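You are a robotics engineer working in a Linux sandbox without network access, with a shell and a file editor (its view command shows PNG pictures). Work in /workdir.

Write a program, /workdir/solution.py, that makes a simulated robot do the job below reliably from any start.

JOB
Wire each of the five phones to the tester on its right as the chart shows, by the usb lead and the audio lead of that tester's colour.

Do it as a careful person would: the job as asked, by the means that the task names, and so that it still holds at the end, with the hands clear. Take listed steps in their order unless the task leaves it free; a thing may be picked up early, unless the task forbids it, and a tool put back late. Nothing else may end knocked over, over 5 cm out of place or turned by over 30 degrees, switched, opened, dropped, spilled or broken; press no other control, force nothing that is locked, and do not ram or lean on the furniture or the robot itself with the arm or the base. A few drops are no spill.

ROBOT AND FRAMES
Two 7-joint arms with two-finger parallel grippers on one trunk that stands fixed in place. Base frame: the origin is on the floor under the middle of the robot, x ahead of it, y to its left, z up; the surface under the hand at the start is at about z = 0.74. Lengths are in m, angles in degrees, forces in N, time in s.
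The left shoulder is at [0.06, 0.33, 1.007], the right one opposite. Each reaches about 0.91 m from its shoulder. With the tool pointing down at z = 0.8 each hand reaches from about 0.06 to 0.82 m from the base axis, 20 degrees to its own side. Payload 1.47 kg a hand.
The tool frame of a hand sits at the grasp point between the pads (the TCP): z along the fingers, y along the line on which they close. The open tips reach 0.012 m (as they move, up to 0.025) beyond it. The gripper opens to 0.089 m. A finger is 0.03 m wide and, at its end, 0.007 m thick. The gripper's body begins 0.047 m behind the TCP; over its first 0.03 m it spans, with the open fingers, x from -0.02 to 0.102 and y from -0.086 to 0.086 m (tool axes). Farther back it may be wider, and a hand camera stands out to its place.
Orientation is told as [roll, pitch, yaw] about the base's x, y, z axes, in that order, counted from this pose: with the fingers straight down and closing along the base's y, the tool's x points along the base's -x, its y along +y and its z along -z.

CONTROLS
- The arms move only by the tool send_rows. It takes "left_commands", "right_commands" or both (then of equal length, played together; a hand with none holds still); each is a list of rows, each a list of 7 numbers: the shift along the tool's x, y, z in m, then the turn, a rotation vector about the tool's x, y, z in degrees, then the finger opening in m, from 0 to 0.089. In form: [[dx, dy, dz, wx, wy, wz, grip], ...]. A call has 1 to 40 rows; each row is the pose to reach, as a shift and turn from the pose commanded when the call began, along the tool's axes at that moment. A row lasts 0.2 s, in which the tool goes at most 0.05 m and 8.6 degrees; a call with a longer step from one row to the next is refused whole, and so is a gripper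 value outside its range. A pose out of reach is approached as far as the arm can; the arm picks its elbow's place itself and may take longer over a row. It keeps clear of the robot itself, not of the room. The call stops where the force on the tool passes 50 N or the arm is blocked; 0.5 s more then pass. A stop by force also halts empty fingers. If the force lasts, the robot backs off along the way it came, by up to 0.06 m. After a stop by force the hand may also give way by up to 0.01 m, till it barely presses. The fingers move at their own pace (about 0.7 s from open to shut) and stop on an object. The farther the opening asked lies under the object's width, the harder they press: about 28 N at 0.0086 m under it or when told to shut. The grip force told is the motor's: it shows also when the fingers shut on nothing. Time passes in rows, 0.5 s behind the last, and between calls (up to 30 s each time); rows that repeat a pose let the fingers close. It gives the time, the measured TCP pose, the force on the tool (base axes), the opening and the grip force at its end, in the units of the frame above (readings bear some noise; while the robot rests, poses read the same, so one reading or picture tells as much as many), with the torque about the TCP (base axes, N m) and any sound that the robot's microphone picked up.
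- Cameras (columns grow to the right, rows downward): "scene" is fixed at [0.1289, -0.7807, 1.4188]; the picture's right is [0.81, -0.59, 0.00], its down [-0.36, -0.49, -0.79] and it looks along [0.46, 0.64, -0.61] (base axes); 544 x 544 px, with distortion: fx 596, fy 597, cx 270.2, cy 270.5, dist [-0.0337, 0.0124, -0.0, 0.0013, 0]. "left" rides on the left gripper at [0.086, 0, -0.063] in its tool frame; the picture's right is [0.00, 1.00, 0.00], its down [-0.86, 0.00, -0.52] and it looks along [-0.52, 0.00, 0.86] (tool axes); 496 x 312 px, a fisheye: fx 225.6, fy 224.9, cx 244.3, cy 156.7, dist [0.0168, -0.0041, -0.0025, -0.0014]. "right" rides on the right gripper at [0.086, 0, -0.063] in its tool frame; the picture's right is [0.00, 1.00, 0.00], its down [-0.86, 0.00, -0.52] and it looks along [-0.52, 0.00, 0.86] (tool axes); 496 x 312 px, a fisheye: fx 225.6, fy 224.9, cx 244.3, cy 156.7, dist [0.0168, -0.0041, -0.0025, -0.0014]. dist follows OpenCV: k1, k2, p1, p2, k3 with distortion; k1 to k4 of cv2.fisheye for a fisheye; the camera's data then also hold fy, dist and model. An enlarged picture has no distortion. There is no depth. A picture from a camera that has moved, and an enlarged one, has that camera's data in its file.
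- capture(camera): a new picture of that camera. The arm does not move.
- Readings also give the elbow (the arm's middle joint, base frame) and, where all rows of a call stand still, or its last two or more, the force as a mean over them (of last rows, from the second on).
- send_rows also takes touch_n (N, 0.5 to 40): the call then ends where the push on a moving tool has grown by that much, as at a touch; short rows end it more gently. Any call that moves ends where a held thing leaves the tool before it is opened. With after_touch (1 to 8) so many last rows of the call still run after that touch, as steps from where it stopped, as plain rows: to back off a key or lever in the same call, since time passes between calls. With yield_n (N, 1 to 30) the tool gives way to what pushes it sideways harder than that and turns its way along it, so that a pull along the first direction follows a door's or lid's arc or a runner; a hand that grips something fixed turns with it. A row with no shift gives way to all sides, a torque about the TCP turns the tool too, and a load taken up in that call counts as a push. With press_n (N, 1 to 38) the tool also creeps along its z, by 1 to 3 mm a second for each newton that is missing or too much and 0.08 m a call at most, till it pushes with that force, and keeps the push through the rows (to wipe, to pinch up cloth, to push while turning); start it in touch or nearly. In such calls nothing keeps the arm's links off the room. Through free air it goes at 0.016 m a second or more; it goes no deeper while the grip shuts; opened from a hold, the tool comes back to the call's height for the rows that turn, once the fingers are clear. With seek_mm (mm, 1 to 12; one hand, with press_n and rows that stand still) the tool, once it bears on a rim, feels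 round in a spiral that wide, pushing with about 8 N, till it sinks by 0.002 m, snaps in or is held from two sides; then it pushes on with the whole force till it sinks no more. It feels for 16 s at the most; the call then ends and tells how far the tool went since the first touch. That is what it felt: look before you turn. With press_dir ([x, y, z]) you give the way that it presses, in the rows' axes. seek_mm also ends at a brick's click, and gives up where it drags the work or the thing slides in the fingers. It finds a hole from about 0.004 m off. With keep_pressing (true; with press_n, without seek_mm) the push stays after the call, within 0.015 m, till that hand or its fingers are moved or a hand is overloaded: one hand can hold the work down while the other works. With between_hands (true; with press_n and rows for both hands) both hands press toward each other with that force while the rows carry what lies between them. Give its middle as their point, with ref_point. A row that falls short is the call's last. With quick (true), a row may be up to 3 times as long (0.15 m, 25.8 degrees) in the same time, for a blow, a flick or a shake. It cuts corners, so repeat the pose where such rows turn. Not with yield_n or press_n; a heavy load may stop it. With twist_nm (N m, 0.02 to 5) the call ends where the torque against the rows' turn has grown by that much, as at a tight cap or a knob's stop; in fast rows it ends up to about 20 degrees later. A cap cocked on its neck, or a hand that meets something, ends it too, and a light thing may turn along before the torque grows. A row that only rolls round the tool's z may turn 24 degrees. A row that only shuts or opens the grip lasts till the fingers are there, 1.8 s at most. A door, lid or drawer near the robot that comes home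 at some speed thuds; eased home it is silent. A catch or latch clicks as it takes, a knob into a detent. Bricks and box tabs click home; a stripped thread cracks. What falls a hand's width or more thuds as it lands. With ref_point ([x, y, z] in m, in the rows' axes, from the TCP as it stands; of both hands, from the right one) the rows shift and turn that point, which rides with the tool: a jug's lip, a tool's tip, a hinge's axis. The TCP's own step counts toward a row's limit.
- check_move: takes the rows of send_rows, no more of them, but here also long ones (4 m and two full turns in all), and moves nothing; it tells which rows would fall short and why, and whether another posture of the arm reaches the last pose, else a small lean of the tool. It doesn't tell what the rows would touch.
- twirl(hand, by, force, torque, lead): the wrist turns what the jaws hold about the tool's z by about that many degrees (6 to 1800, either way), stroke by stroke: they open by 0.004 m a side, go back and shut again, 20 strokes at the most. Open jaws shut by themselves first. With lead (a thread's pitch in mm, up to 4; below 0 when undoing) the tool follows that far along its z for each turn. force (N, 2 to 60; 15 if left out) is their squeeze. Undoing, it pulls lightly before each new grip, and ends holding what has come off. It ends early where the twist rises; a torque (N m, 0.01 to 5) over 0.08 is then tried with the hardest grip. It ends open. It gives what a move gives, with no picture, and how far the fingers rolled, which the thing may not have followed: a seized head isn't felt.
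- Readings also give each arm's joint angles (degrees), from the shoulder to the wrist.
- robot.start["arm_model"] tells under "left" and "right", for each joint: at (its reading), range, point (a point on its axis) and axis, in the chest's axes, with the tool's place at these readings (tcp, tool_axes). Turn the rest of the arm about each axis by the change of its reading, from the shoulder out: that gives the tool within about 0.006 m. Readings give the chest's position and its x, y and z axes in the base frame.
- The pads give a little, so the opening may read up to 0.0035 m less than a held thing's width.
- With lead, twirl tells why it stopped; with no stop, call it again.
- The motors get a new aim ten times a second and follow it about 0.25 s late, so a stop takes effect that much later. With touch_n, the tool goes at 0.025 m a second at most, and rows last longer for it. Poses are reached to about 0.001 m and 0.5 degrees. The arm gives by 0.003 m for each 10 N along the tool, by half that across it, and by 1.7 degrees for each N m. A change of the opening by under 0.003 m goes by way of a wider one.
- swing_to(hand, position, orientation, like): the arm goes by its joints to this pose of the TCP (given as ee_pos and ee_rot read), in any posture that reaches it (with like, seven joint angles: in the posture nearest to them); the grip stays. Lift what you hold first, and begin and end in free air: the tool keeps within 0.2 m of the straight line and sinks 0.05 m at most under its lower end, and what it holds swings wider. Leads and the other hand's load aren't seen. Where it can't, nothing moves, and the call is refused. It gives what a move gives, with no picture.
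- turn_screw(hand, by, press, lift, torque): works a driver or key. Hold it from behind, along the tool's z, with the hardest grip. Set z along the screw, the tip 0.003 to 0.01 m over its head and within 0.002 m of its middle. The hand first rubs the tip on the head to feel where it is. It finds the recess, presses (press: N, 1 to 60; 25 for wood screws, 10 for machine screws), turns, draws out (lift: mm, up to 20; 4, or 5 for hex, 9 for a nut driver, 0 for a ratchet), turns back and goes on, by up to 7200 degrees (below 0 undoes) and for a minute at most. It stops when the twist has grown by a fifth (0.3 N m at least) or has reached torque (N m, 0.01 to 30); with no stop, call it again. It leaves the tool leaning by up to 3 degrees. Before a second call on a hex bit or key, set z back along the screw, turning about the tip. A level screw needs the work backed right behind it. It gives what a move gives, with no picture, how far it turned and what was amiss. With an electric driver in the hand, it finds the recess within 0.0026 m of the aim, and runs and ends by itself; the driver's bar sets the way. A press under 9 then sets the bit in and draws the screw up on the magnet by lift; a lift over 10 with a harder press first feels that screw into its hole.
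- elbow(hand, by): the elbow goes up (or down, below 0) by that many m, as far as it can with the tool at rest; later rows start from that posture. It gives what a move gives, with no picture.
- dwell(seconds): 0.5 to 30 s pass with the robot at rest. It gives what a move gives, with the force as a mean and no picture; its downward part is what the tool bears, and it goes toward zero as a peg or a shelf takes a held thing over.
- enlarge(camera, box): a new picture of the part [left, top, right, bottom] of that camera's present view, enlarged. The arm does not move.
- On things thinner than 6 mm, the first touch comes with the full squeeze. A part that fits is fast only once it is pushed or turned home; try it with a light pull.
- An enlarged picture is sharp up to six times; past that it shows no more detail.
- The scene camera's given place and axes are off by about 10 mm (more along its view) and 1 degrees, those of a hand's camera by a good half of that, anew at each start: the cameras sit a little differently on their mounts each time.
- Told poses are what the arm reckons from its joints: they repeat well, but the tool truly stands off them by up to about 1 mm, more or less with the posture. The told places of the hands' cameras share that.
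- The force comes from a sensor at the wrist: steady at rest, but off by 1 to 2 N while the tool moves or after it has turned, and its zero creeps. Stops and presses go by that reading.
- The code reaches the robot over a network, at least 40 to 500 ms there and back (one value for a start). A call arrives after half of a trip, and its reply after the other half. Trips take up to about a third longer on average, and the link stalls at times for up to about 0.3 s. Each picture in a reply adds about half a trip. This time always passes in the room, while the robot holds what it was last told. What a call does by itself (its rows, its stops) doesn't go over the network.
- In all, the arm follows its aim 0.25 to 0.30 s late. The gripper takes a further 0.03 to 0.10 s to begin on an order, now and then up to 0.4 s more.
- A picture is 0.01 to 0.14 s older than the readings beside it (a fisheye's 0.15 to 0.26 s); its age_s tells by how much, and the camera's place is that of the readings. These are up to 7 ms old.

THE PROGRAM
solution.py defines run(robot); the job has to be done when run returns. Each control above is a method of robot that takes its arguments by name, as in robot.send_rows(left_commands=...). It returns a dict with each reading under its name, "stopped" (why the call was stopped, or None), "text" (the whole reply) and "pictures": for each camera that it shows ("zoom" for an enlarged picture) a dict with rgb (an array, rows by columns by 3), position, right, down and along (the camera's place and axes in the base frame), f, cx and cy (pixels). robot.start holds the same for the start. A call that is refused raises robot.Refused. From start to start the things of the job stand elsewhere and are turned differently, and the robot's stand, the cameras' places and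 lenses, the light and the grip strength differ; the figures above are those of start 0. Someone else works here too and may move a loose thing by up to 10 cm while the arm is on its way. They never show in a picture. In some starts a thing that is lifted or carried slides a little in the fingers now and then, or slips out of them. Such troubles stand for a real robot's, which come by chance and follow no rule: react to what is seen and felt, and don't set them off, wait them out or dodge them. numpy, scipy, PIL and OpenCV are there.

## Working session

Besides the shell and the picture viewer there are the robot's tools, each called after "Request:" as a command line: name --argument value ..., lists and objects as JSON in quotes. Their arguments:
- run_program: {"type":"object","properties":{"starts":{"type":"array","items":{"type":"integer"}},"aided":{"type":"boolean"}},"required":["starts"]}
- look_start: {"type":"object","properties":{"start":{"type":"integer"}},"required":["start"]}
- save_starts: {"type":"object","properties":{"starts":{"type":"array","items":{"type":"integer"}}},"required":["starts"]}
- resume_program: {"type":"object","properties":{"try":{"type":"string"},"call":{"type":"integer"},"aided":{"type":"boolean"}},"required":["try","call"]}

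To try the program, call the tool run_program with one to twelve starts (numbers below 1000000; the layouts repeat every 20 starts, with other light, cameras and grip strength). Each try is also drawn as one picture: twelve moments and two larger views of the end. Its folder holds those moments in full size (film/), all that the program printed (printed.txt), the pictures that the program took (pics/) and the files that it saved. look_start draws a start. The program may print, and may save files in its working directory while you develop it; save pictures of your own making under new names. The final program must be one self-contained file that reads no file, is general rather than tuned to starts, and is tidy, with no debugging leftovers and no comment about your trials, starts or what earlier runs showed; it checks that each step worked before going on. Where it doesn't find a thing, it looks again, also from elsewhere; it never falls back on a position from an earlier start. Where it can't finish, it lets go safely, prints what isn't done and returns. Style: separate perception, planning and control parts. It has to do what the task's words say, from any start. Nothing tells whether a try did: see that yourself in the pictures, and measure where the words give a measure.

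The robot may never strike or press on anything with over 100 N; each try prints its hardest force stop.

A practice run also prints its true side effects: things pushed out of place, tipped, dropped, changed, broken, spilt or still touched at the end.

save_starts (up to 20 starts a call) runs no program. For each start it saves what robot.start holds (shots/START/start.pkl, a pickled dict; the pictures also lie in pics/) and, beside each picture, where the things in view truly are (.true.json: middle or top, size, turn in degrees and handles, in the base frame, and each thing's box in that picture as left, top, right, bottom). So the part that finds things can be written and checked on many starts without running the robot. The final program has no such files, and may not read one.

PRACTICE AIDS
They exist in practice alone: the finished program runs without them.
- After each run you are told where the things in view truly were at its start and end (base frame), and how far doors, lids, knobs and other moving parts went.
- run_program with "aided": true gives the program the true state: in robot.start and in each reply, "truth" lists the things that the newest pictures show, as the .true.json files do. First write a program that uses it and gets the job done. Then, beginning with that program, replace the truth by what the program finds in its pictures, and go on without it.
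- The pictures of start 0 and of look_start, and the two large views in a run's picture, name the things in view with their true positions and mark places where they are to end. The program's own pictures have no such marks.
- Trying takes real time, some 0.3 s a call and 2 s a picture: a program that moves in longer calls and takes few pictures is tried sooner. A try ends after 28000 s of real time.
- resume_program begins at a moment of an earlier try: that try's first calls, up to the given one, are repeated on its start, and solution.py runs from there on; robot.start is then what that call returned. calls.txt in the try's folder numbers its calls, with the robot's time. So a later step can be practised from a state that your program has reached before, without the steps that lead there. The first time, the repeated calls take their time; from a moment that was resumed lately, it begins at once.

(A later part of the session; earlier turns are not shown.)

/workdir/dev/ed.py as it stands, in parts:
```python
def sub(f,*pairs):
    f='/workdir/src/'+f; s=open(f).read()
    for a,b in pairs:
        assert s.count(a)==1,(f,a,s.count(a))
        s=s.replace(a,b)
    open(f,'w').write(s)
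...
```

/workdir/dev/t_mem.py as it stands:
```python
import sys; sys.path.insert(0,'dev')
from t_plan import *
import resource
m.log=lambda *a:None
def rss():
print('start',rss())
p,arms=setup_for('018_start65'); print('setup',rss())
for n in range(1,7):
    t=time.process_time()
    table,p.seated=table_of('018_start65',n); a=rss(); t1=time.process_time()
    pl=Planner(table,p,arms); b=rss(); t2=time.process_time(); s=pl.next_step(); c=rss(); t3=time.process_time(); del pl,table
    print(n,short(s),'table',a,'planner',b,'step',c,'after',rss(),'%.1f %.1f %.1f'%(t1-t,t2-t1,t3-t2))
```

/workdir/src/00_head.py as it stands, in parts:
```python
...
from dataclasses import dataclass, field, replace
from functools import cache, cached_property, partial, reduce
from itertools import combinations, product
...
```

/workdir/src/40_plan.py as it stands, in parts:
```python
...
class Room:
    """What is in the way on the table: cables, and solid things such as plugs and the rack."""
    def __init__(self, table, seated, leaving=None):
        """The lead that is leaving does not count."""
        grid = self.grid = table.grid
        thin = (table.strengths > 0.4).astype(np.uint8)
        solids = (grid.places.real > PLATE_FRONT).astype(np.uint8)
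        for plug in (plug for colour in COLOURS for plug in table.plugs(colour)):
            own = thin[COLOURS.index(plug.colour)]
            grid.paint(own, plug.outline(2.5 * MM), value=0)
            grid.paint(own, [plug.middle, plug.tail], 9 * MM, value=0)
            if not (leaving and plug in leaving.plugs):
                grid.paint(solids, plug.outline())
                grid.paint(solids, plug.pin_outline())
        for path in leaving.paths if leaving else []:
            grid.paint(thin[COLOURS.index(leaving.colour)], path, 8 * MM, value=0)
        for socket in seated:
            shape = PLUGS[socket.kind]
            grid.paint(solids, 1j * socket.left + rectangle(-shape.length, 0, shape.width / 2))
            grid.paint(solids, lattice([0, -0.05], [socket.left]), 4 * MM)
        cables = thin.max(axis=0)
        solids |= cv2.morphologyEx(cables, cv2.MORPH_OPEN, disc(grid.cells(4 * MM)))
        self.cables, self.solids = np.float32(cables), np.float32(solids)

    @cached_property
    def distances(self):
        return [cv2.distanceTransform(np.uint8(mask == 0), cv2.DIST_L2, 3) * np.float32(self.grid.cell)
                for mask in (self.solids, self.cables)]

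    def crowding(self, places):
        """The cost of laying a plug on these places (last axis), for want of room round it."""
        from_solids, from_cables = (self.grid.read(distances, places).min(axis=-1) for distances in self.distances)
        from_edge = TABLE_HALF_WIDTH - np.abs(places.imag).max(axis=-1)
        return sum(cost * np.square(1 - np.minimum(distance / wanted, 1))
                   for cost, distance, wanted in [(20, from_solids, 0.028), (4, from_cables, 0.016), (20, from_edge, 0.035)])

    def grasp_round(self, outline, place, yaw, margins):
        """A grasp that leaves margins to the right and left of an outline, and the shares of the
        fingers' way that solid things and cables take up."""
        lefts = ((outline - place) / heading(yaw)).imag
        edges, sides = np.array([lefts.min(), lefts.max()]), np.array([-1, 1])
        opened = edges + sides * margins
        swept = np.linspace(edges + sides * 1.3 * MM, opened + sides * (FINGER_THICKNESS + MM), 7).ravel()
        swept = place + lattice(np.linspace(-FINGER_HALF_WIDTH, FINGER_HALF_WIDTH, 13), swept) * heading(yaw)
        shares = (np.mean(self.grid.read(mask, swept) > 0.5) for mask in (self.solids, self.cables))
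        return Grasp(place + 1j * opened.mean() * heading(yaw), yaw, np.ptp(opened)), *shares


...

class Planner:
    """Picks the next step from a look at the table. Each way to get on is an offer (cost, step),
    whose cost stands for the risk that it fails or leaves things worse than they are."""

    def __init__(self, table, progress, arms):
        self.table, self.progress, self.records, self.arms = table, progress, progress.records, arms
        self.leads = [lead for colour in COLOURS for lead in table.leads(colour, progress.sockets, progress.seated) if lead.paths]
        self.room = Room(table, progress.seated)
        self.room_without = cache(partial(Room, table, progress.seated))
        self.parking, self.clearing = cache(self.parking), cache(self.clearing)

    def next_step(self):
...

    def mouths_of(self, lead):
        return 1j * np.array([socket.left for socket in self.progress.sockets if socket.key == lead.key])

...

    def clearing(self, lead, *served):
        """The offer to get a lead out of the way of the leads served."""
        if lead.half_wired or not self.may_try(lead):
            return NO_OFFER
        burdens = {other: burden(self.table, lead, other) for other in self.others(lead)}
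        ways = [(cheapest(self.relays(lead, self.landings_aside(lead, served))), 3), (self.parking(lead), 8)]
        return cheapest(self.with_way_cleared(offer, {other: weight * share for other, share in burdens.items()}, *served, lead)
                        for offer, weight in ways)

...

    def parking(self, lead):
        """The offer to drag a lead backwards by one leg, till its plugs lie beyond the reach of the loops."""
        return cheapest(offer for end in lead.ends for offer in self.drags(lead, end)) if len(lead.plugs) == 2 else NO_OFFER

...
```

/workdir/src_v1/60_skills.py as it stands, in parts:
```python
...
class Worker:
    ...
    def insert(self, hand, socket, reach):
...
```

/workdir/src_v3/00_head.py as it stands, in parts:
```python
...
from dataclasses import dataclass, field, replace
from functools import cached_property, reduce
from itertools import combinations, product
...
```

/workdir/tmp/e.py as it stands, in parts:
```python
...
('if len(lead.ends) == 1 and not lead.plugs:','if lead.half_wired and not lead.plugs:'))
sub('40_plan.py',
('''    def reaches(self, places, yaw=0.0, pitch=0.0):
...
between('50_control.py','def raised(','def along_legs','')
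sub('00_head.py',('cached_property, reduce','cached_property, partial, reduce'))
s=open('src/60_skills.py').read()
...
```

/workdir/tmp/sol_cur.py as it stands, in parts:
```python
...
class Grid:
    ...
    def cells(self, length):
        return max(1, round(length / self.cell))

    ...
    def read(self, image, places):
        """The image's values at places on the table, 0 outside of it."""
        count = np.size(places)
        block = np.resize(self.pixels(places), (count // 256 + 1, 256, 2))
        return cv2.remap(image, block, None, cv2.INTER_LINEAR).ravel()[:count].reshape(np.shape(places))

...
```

```bash
cd /workdir && cat dev/sv.py dev/hl.sh dev/sh.py; grep -n "force" runs/018_start65/log.txt | cut -c1-250
```

```text
# usage: sv.py run n1 n2 a-b ...  : top-down true-colour mosaics of surveys; run may be '017:42'; '@v,hw' zooms on a part
import sys; sys.path.insert(0,'dev')
from ld import *
def mosaic(views,v0=0,hw=0.45,cell=0.0014,u0=-0.36,u1=0.0):
    g=Grid(complex(u0,v0-hw),complex(u1,v0+hw-1e-6),cell); out=np.zeros((*g.shape,3),np.uint8); near=np.full(g.shape,9.)
    for v in views:
        P=above(g.places,0.002); im=np.moveaxis(v.sample(P,[cv2.GaussianBlur(v.rgb,(0,0),0.5)[...,i].copy() for i in range(3)]),0,-1)
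        d=np.abs(g.places.imag-v.position[1])+1e-3*np.abs(g.places.imag-under(v.position+0.35*v.axes[:,2]).imag); b=v.shows(P)&(d<near); out[b]=im[b]; near[b]=d[b]
    return out[::-1,::-1].copy()
if __name__=='__main__':
    ims=[]; run=None; v0,hw=0,0.45
    for a in sys.argv[1:]:
        if 'start' in a: run=a; continue
        if ':' in a: run=a.replace(':','_start'); continue
        if a[0]=='@': v0,hw=map(float,a[1:].split(',')); continue
        r=list(map(int,a.split('-')))
        for n in range(r[0],r[-1]+1):
            d=lp(f'runs/{run}/survey{n:02d}.pkl'); im=mosaic(d[0],v0,hw); cv2.putText(im,run[9:]+':s%d'%n,(4,im.shape[0]-6),0,0.5,(255,0,255),1); ims.append(np.pad(im,((0,3),(0,3),(0,0))))
    w=max(i.shape[1] for i in ims); ims=[np.pad(i,((0,0),(0,w-i.shape[1]),(0,0))) for i in ims]; c=min(1950//w,len(ims))
    while len(ims)%c: ims.append(ims[0]*0)
    cv2.imwrite('tmp/a.png',np.vstack([np.hstack(ims[i:i+c]) for i in range(0,len(ims),c)])[:,:,::-1])
#!/bin/bash
# high-level log of steps FROM..TO:  hl.sh run from to [width] [all]
awk -v a=$2 -v b=$3 -v all=$5 '/^saved/{last=$2 sprintf("%02d",$3); if($2=="survey"){n=$3; if(n>=a&&n<=b) printf "[s%d]\n",$3}; next} n<a||n>b{next} /^swung/{next} /^    /&&!all{next} {if($1=="close"||$1=="move"||$1=="held") print last, $0; else print $0}' /workdir/runs/$1/log.txt | sed 's/np.float64//g; s/time: .*//' | cut -c1-${4:-220}
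# usage: sh.py run name1 name2 ... [--cols n] [--size s]
import sys; sys.path.insert(0,'dev')
from ld import *
a=sys.argv[1:]; cols=4; size=380
if '--cols' in a: i=a.index('--cols'); cols=int(a[i+1]); del a[i:i+2]
if '--size' in a: i=a.index('--size'); size=int(a[i+1]); del a[i:i+2]
run=a[0]; ims=[]
for n in a[1:]:
    if 'start' in n: run=n; continue
    d=lp(f'runs/{run}/{n}.pkl'); v=d[0]
    for x in (v if isinstance(v,list) else [v]):
        im=x.rgb; s=size/max(im.shape[:2]); im=cv2.resize(im,None,fx=s,fy=s,interpolation=cv2.INTER_AREA)
        im=np.pad(im,((0,size+2-im.shape[0]),(0,size+2-im.shape[1]),(0,0)))
        cv2.putText(im,run[9:]+':'+n,(4,14),0,0.45,(255,0,255),1); ims.append(im)
while len(ims)%cols: ims.append(ims[0]*0)
cv2.imwrite('tmp/a.png',np.vstack([np.hstack(ims[i:i+cols]) for i in range(0,len(ims),cols)])[:,:,::-1])
36:    r 65.0 12 [-275.1 -386.6 -14.0 0.0 0.0 -6.1] err [1.0 0.0 12.7 0.0 0.1 -0.1] F [-0.3  0.  -0.4] w 11.5 [ -94   53   82  143  -71   57 -133] e1.18 stopped in row 7 (right hand): the force on the tool changed by as much as was asked; the command
51:    r 89.8 12 [-305.1 -237.4 -14.0 0.0 0.0 -108.7] err [0.3 -0.4 12.3 0.1 -0.1 0.1] F [ 0.2 -0.2  1. ] w 15.7 [-96  -9 116 153  19  24 -68] e1.29 stopped in row 7 (right hand): the force on the tool changed by as much as was asked; the commanded p
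68:    r 283.3 7 [-75.2 -349.0 -4.0 0.0 0.0 5.0] err [-0.0 1.2 3.4 0.0 -0.1 0.1] F [ 0.  -0.1  0.4] w 24.8 [ -52   60   65  101  -61   63 -150] e1.14 stopped in row 7 (right hand): the force on the tool changed by as much as was asked; the commanded 
96:    r 330.2 17 [-11.0 -283.0 35.2 0.0 0.0 0.0] err [-6.3 0.7 0.8 -0.1 0.4 0.4] F [-0.8 -0.2 -0.2] w 12.4 [ -36   61   62   82  -56   70 -147] e1.13 stopped in row 17 (right hand): the force on the tool changed by as much as was asked; the commande
109:    r 355.7 12 [-215.3 -218.6 -14.0 0.0 0.0 -81.7] err [-0.1 0.2 13.1 0.0 0.0 0.2] F [0.  0.  0.1] w 16.4 [-40  28  54 132 -39  37 -55] e1.25 stopped in row 7 (right hand): the force on the tool changed by as much as was asked; the commanded pose
126:    r 402.2 7 [-104.4 -240.4 -4.0 0.0 0.0 7.5] err [0.8 -0.7 3.8 -0.1 0.1 0.1] F [ 0.1 -0.1  0.8] w 16.0 [ -35   46   52  107  -47   51 -148] e1.19 stopped in row 7 (right hand): the force on the tool changed by as much as was asked; the commande
133:    r 415.3 20 [-10.7 -256.9 31.7 0.0 0.1 0.0] err [-6.2 0.3 0.3 0.0 0.2 0.3] F [-0.9 -0.2 -0.7] w 9.5 [ -26   54   48   83  -42   63 -150] e1.15 stopped in row 20 (right hand): the force on the tool changed by as much as was asked; the commanded
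154:    r 451.5 20 [-11.2 -373.1 35.1 0.0 3.0 0.0] err [-20.0 -0.2 0.8 0.1 0.5 -0.0] F [-2.3 -0.4  2.6] w 9.5 [ -36   51   46   84  -38   65 -162] e1.16 stopped in row 14 (right hand): the force on the tool changed by as much as was asked; the comman
161:    r 464.1 8 [-11.2 -373.1 35.1 0.0 3.0 0.0] err [-9.7 -0.6 0.1 -0.1 0.8 0.1] F [-1.  -0.5  0.1] w 9.5 [ -34   53   45   80  -38   67 -163] e1.15 stopped in row 8 (right hand): the force on the tool changed by as much as was asked; the commanded
174:    l 489.8 12 [-289.1 322.4 -14.0 0.0 0.0 -4.5] err [0.3 0.7 12.3 0.0 0.2 -0.1] F [0.  0.3 0.3] w 11.5 [ -90   52   84  147  -71   56 -136] e1.18 stopped in row 7 (left hand): the force on the tool changed by as much as was asked; the commanded 
189:    l 522.5 12 [-232.0 248.0 -14.0 0.0 0.0 91.1] err [0.3 0.8 12.6 0.2 0.0 -0.2] F [0.3 0.1 0.2] w 14.8 [-49  24  56 138 -37  34 -52] e1.26 stopped in row 7 (left hand): the force on the tool changed by as much as was asked; the commanded pose no
194:    l 544.0 2 [-226.0 316.0 2.0 0.0 0.0 90.0] err [-0.6 0.0 4.6 -0.2 0.0 0.3] F [-0.1 -0.2  0.9] w 2.3 [-60  22  58 139 -35  34 -64] e1.27 stopped in row 2 (left hand): the force on the tool changed by as much as was asked; the commanded pose now
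205:    l 569.1 12 [-307.8 205.2 -14.0 0.0 0.0 79.9] err [0.7 -0.0 12.5 -0.2 -0.1 0.1] F [0.2 0.5 0.8] w 16.4 [-93  -9 116 152  20  25 -95] e1.29 stopped in row 8 (left hand): the force on the tool changed by as much as was asked; the commanded pose 
221:    l 617.0 12 [-249.7 265.7 -14.0 0.0 0.0 87.5] err [0.1 -0.2 12.4 0.3 0.0 -0.2] F [-0.1 -0.4  0.5] w 12.8 [-109  -21  121  142   36   32 -111] e1.27 stopped in row 7 (left hand): the force on the tool changed by as much as was asked; the comman
238:    l 757.0 12 [-223.7 264.6 -14.0 0.0 0.0 91.7] err [-0.4 -0.5 12.5 0.2 -0.1 0.0] F [0.2 0.  0.3] w 12.1 [-50  25  56 137 -38  35 -53] e1.26 stopped in row 8 (left hand): the force on the tool changed by as much as was asked; the commanded pose 
254:    l 802.3 12 [-270.2 261.3 -14.0 0.0 0.0 94.6] err [0.2 -0.4 12.4 0.1 -0.3 0.1] F [0.2 0.1 0.7] w 12.1 [-53  15  59 147 -29  28 -55] e1.28 stopped in row 8 (left hand): the force on the tool changed by as much as was asked; the commanded pose n
270:    l 847.3 12 [-289.9 263.8 -14.0 0.0 0.0 93.8] err [-0.1 -0.5 12.5 0.1 0.1 0.1] F [-0.6 -0.1  0.9] w 12.1 [-98 -13 112 151  28  27 -97] e1.29 stopped in row 7 (left hand): the force on the tool changed by as much as was asked; the commanded pos
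286:    l 894.0 12 [-215.5 260.2 -14.0 0.0 0.0 92.5] err [0.5 -0.5 12.7 -0.3 0.0 0.3] F [0.  0.  0.5] w 11.5 [-48  26  54 135 -39  35 -51] e1.26 stopped in row 7 (left hand): the force on the tool changed by as much as was asked; the commanded pose n
303:    l 937.8 7 [-136.0 289.0 -4.0 0.0 0.0 -6.7] err [0.4 -0.1 2.6 -0.3 -0.2 -0.1] F [-0.2  0.1  0.6] w 22.0 [ -56   52   66  116  -60   56 -145] e1.17 stopped in row 7 (left hand): the force on the tool changed by as much as was asked; the command
310:    l 952.7 19 [-8.8 348.6 26.2 0.0 -15.2 0.0] err [-5.7 -0.2 0.8 -0.1 0.1 -0.0] F [-0.7 -0.2 -0.5] w 12.4 [ -53   55   60  102  -67   46 -144] e1.15 stopped in row 19 (left hand): the force on the tool changed by as much as was asked; the comman
324:    l 977.3 7 [-119.7 214.0 -4.0 0.0 0.0 -29.8] err [0.6 0.4 2.2 0.3 0.1 0.1] F [-0.1  0.2 -0.1] w 28.1 [ -44   56   66  109  -61   60 -160] e1.15 stopped in row 7 (left hand): the force on the tool changed by as much as was asked; the commanded 
345:    l 1015.3 7 [-65.1 256.6 -4.0 0.0 0.0 2.3] err [0.4 0.3 2.6 0.0 0.0 0.0] F [-0.1 -0.2  0.3] w 18.4 [ -39   56   58   97  -55   60 -139] e1.15 stopped in row 7 (left hand): the force on the tool changed by as much as was asked; the commanded po
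366:    l 1049.1 7 [-68.5 393.4 -4.0 0.0 0.0 30.0] err [0.9 -0.2 2.6 -0.3 -0.1 0.2] F [-0.3  0.8  0.7] w 18.0 [ -50   52   52   99  -49   55 -128] e1.16 stopped in row 7 (left hand): the force on the tool changed by as much as was asked; the commande
387:    l 1084.3 12 [-161.9 100.9 -14.0 0.0 0.0 26.2] err [0.3 0.2 12.5 -0.2 -0.1 0.1] F [-0.2  0.3  0.8] w 10.4 [-22  43  52 112 -46  48 -99] e1.20 stopped in row 8 (left hand): the force on the tool changed by as much as was asked; the commanded po
417:    l 1146.7 7 [-233.4 321.0 -4.0 0.0 0.0 0.3] err [0.3 0.4 2.4 0.1 0.0 0.4] F [0.3 0.2 0.2] w 24.8 [ -74   38   71  137  -56   44 -139] e1.23 stopped in row 7 (left hand): the force on the tool changed by as much as was asked; the commanded pose
438:    l 1190.3 7 [-194.9 328.7 -4.0 0.0 0.0 101.8] err [-0.4 -0.4 2.6 0.1 0.1 0.3] F [-0.6 -0.1  0.2] w 20.9 [-49  25  47 132 -33  35 -55] e1.26 stopped in row 7 (left hand): the force on the tool changed by as much as was asked; the commanded pose
459:    r 1263.6 12 [-269.7 -121.5 -14.0 0.0 0.0 -59.8] err [-0.2 0.2 13.0 0.0 -0.1 -0.0] F [0.1 0.1 0.6] w 16.0 [-30  29  58 135 -42  37 -59] e1.25 stopped in row 7 (right hand): the force on the tool changed by as much as was asked; the commanded p
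476:    l 1307.1 12 [-211.3 -59.1 -14.0 0.0 0.0 113.8] err [0.0 -0.1 12.4 0.1 0.0 0.1] F [ 0.2 -0.1  0.3] w 16.4 [ 10  42  36 101 -33  48  -4] e1.20 stopped in row 8 (left hand): the force on the tool changed by as much as was asked; the commanded po
495:    l 1352.5 7 [-114.8 106.3 -4.0 0.0 0.0 -15.7] err [0.7 -0.1 2.3 0.1 0.0 0.2] F [ 0.2 -0.1  0.5] w 18.7 [ -14   44   42  102  -39   49 -149] e1.19 stopped in row 7 (left hand): the force on the tool changed by as much as was asked; the commande
502:    l 1366.4 20 [-11.3 99.3 29.9 0.0 0.0 0.0] err [-5.3 0.5 0.4 0.0 0.0 0.3] F [-0.5  0.  -0.6] w 9.5 [  -4   56   37   71  -34   64 -144] e1.14 stopped in row 20 (left hand): the force on the tool changed by as much as was asked; the commanded p
524:    l 1399.7 20 [-11.8 216.4 34.7 0.0 0.0 0.0] err [-5.9 0.1 0.0 0.3 0.3 0.2] F [-0.2  0.4 -0.7] w 9.5 [ -29   61   59   80  -54   70 -143] e1.13 stopped in row 20 (left hand): the force on the tool changed by as much as was asked; the commanded 
554:    l 1443.2 7 [-224.8 131.4 -4.0 0.0 0.0 -4.4] err [0.2 -0.6 2.7 0.0 -0.1 -0.0] F [0.2 0.6 0.7] w 17.3 [ -39   42   65  127  -55   47 -122] e1.21 stopped in row 7 (left hand): the force on the tool changed by as much as was asked; the commanded 
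561:    l 1461.8 20 [-11.4 58.5 30.7 0.0 -0.1 0.0] err [-5.9 0.4 0.1 0.4 0.5 -0.1] F [-0.6  0.3  0.5] w 9.5 [  -4   65   52   62  -48   73 -137] e1.10 stopped in row 20 (left hand): the force on the tool changed by as much as was asked; the commanded
591:    l 1506.2 12 [-117.1 85.7 -14.0 0.0 0.0 85.4] err [0.5 0.4 12.5 0.0 -0.1 0.1] F [0.1 0.2 0.1] w 10.8 [ -9  44  39 101 -36  49 -48] e1.19 stopped in row 7 (left hand): the force on the tool changed by as much as was asked; the commanded pose no
625:    l 1556.1 2 [-72.5 23.2 2.0 0.0 -10.0 -34.6] err [0.3 0.2 4.1 0.3 0.0 -0.2] F [0.2 0.6 1.2] w 1.3 [ -15   58   56   92  -60   51 -154] e1.14 stopped in row 2 (left hand): the force on the tool changed by as much as was asked; the commanded pos
645:    r 1589.4 20 [-11.4 -57.5 34.6 0.0 -5.0 0.0] err [-8.9 -0.2 -2.6 -0.1 0.6 0.1] F [ 3.5  1.8 -3.2] w 9.5 [  -4   60   48   71  -48   64 -133] e1.12 stopped in row 20 (right hand): the force on the tool changed by as much as was asked; the comma
650:    r 1596.9 7 [-11.4 -57.5 34.6 0.0 -5.0 0.0] err [-6.8 0.1 2.3 -0.1 -0.3 0.3] F [ 0.1 -0.1  0. ] w 9.5 [  -4   59   47   72  -48   63 -133] e1.13 stopped in row 7 (right hand): the force on the tool changed by as much as was asked; the commande
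663:    r 1616.2 12 [-158.0 -285.9 -14.0 0.0 0.0 -38.0] err [-0.1 -0.1 16.6 0.2 0.2 -0.0] F [-0.1  0.1  0.9] w 15.1 [ -39   31   46  123  -35   39 -112] e1.24 stopped in row 6 (right hand): the force on the tool changed by as much as was asked; the c
681:    r 1658.3 7 [-88.4 -42.6 -3.7 0.0 -1.0 -23.0] err [0.6 -0.1 3.8 0.2 0.0 -0.0] F [ 0.1 -0.1  0.4] w 24.8 [  -6   56   48   85  -47   59 -103] e1.14 stopped in row 7 (right hand): the force on the tool changed by as much as was asked; the comman
688:    r 1670.9 18 [-11.0 -25.6 32.1 0.0 -1.0 0.0] err [-6.3 0.6 0.3 -0.2 0.2 -0.0] F [-0.7  0.1 -0.8] w 16.0 [   4   67   48   55  -46   73 -136] e1.09 stopped in row 18 (right hand): the force on the tool changed by as much as was asked; the comma
703:    l 1690.3 7 [-88.4 57.1 -4.0 0.0 0.0 33.3] err [0.9 -0.4 2.5 -0.2 0.0 -0.0] F [0.  0.1 0.4] w 20.9 [ -9  53  45  89 -43  56 -97] e1.15 stopped in row 7 (left hand): the force on the tool changed by as much as was asked; the commanded pose now 
710:    l 1702.9 17 [-11.2 32.6 30.4 0.0 0.0 0.0] err [-5.4 -0.2 0.3 0.4 0.2 -0.1] F [-0.5  0.3 -0.2] w 12.4 [   2   66   47   58  -44   73 -138] e1.10 stopped in row 17 (left hand): the force on the tool changed by as much as was asked; the commande
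725:    r 1724.0 7 [-122.2 -184.7 -4.0 0.0 0.0 -0.5] err [0.7 0.2 3.5 0.2 -0.2 0.1] F [-0.1 -0.2  0.6] w 22.0 [ -38   55   64  107  -60   59 -127] e1.16 stopped in row 7 (right hand): the force on the tool changed by as much as was asked; the command
732:    r 1738.6 17 [-10.7 -124.7 31.4 0.0 -0.2 0.0] err [-6.0 0.4 0.9 0.1 0.5 0.1] F [-0.6  0.1 -0.2] w 12.4 [ -14   65   58   70  -54   72 -137] e1.11 stopped in row 17 (right hand): the force on the tool changed by as much as was asked; the comman
746:    r 1757.0 7 [-124.1 -236.5 -4.0 0.0 0.0 -33.2] err [1.3 -0.3 6.1 -0.4 -0.5 -0.1] F [-0.2 -0.3  1.6] w 24.5 [ -40   46   57  112  -51   52 -103] e1.19 stopped in row 7 (right hand): the force on the tool changed by as much as was asked; the com
789:    r 1823.9 7 [-230.3 -345.9 -4.0 0.0 0.0 0.0] err [1.1 -0.1 3.1 0.0 -0.4 -0.2] F [ 0.1 -0.1  0.2] w 19.3 [ -72   35   68  138  -53   41 -143] e1.24 stopped in row 7 (right hand): the force on the tool changed by as much as was asked; the comman
796:    r 1847.2 20 [-10.5 -98.9 31.1 0.0 -0.4 0.0] err [-6.9 0.4 1.0 -0.1 0.3 0.1] F [-2.2 -0.8  1.9] w 9.5 [  -8   62   51   68  -47   70 -138] e1.11 stopped in row 20 (right hand): the force on the tool changed by as much as was asked; the command
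810:    r 1867.0 7 [-189.5 -308.6 -4.0 0.0 0.0 -101.1] err [-0.4 -0.1 3.4 0.0 -0.1 0.1] F [0.2 0.1 0.3] w 18.4 [-40  24  43 131 -30  34 -54] e1.26 stopped in row 7 (right hand): the force on the tool changed by as much as was asked; the commanded pos
817:    r 1885.0 20 [-10.5 -216.4 31.4 0.0 -0.1 0.0] err [-6.2 0.5 0.2 -0.1 0.3 0.4] F [-0.7  0.   0. ] w 9.5 [ -23   56   51   80  -45   65 -146] e1.14 stopped in row 20 (right hand): the force on the tool changed by as much as was asked; the comman
855:    r 1933.3 12 [-40.8 -287.8 -14.0 0.0 0.0 -129.5] err [-0.7 0.4 14.1 -0.3 -0.2 -0.1] F [0.  0.1 0.6] w 19.6 [-17  44  27  94 -24  49 -31] e1.19 stopped in row 7 (right hand): the force on the tool changed by as much as was asked; the commanded 
858:    r 1938.5 12 [-70.4 -288.0 46.0 0.0 0.0 -200.0] err [32.4 2.0 -18.6 -0.2 -0.7 70.0] F [-1.1 -0.8 -2. ] w 12.4 [-17  42  28  92 -23  53 -31] e1.20 stopped in row 2 (right hand): the force on the tool changed by as much as was asked; the command
872:    r 1963.8 12 [-52.5 -273.8 -14.0 0.0 0.0 -122.6] err [1.2 -0.4 17.3 -0.1 0.2 -0.0] F [0.7 0.  2.3] w 19.3 [-17  42  28  97 -25  48 -36] e1.19 stopped in row 7 (right hand): the force on the tool changed by as much as was asked; the commanded p
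873:    r 1965.2 2 [-51.3 -274.2 3.3 -0.1 0.2 -122.6] err [-3.0 1.6 -1.6 0.0 -0.2 0.0] F [-0.2 -0.1  0.3] w 27.2 [-17  42  28  97 -25  47 -36] e1.20 stopped in row 2 (right hand): the force on the tool passed its limit at 50 N (the readings are from 
885:    r 1986.0 12 [-110.5 -229.3 -14.0 0.0 0.0 -119.3] err [0.2 0.7 13.6 -0.1 -0.1 -0.0] F [-0.3 -0.2  0.2] w 21.6 [-16  35  30 110 -25  42 -32] e1.22 stopped in row 7 (right hand): the force on the tool changed by as much as was asked; the command
907:    r 2020.3 12 [-115.8 -269.4 -14.0 0.0 0.0 -83.4] err [0.3 0.3 18.2 -0.2 0.2 -0.3] F [-0.5 -0.5  2.7] w 10.4 [-25  33  34 113 -27  42 -70] e1.23 stopped in row 6 (right hand): the force on the tool changed by as much as was asked; the commanded
920:    r 2040.9 12 [-113.0 -231.5 -14.0 0.0 0.0 -110.8] err [-0.3 0.5 13.7 0.0 0.0 -0.1] F [-0.4  0.1  0.8] w 20.9 [-16  34  29 111 -24  41 -41] e1.22 stopped in row 6 (right hand): the force on the tool changed by as much as was asked; the commande
951:    r 2088.2 12 [-106.1 -278.1 -14.0 0.0 0.0 -55.4] err [0.2 0.7 16.6 -0.3 0.2 -0.1] F [ 0.  -0.1  1.3] w 18.4 [-26  36  35 111 -29  43 -98] e1.22 stopped in row 6 (right hand): the force on the tool changed by as much as was asked; the commanded
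954:    r 2097.8 21 [-160.0 -256.0 12.0 0.0 0.0 -200.0] err [29.7 -13.5 3.1 0.5 1.1 49.2] F [ 3.   1.3 -0.1] w 2.9 [-10  25  18 119 -13  36 -12] e1.25 stopped in row 15 (right hand): the force on the tool changed by as much as was asked; the commande
968:    r 2120.4 7 [-71.9 -249.4 -4.0 0.0 0.0 16.1] err [-0.4 -0.3 3.8 0.0 0.1 -0.3] F [-0.3  0.   0.4] w 20.9 [ -21   42   35  101  -31   47 -167] e1.20 stopped in row 7 (right hand): the force on the tool changed by as much as was asked; the comman
975:    r 2133.5 17 [-15.0 -284.2 31.0 0.0 0.1 0.0] err [-5.8 1.1 0.9 -0.2 0.4 -0.1] F [-1.8  1.3  2. ] w 12.4 [ -19   46   32   86  -27   56 -159] e1.18 stopped in row 17 (right hand): the force on the tool changed by as much as was asked; the comma
993:    l 2157.8 5 [-15.0 -26.5 32.8 0.0 -5.0 0.0] err [-7.1 -0.2 0.1 -0.2 0.2 -0.2] F [-1.1 -0.4 -0.1] w 16.0 [   4   70   56   56  -58   73 -129] e1.08 stopped in row 5 (left hand): the force on the tool changed by as much as was asked; the command
```

```bash
cd /workdir && python3 - <<'E'
import sys; sys.path.insert(0,'dev')
from ed import *
sub('40_plan.py',
('''        self.room = Room(table, progress.seated)
        self.room_without = cache(partial(Room, table, progress.seated))
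        self.parking, self.clearing = cache(self.parking), cache(self.clearing)
''','''        self.room, self.answers = Room(table, progress.seated), {}
'''),
('''class Planner:
''','''def remembered(method):
    """Keeps the answers of a planner's method, for as long as that planner lives."""
    def answer(planner, *arguments):
        if (method, arguments) not in planner.answers:
            planner.answers[method, arguments] = method(planner, *arguments)
        return planner.answers[method, arguments]
    return answer


class Planner:
'''),
('''    def mouths_of(self, lead):''','''    @remembered
    def room_without(self, lead):
        return Room(self.table, self.progress.seated, lead)

    def mouths_of(self, lead):'''),
('''    def clearing(self, lead''','''    @remembered
    def clearing(self, lead'''),
('''    def parking(self, lead''','''    @remembered
    def parking(self, lead'''),
('''        self.cables, self.solids = np.float32(cables), np.float32(solids)
''','''        self.cables, self.solids = cables, solids
'''),
('''        return [cv2.distanceTransform(np.uint8(mask == 0), cv2.DIST_L2, 3) * np.float32(self.grid.cell)
                for mask in (self.solids, self.cables)]
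''','''        """From solid things and from cables, in cells."""
        return [cv2.convertScaleAbs(cv2.distanceTransform(1 - mask, cv2.DIST_L2, 3)) for mask in (self.solids, self.cables)]
'''),
('''(self.grid.read(distances, places).min(axis=-1) for distances in self.distances)''','''(self.grid.read(cells, places).min(axis=-1) * self.grid.cell for cells in self.distances)'''),
('''np.mean(self.grid.read(mask, swept) > 0.5)''','''self.grid.read(mask, swept).mean()'''))
sub('00_head.py',('from functools import cache, cached_property, partial, reduce','from functools import cached_property, reduce'))
E
python3 dev/t_mem.py; python3 dev/sv.py 018:65 1-3 5 6 8-19 20
```

```text
start (91, 91)
setup (91, 102)
1 bat/rP table (213, 216) planner (216, 216) step (233, 233) after (106, 233) 0.6 1.1 4.6
2 pup/rr table (223, 233) planner (223, 233) step (239, 239) after (204, 238) 0.5 1.1 4.3
3 pup/rr table (223, 238) planner (223, 238) step (238, 238) after (204, 238) 0.3 1.1 4.2
4 pup/r table (223, 238) planner (223, 238) step (235, 238) after (204, 238) 0.4 1.0 3.7
5 pap/rr table (220, 238) planner (220, 238) step (235, 238) after (201, 238) 0.3 1.0 3.6
6 pap/rr table (220, 238) planner (220, 238) step (235, 238) after (201, 238) 0.4 1.0 3.4
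```

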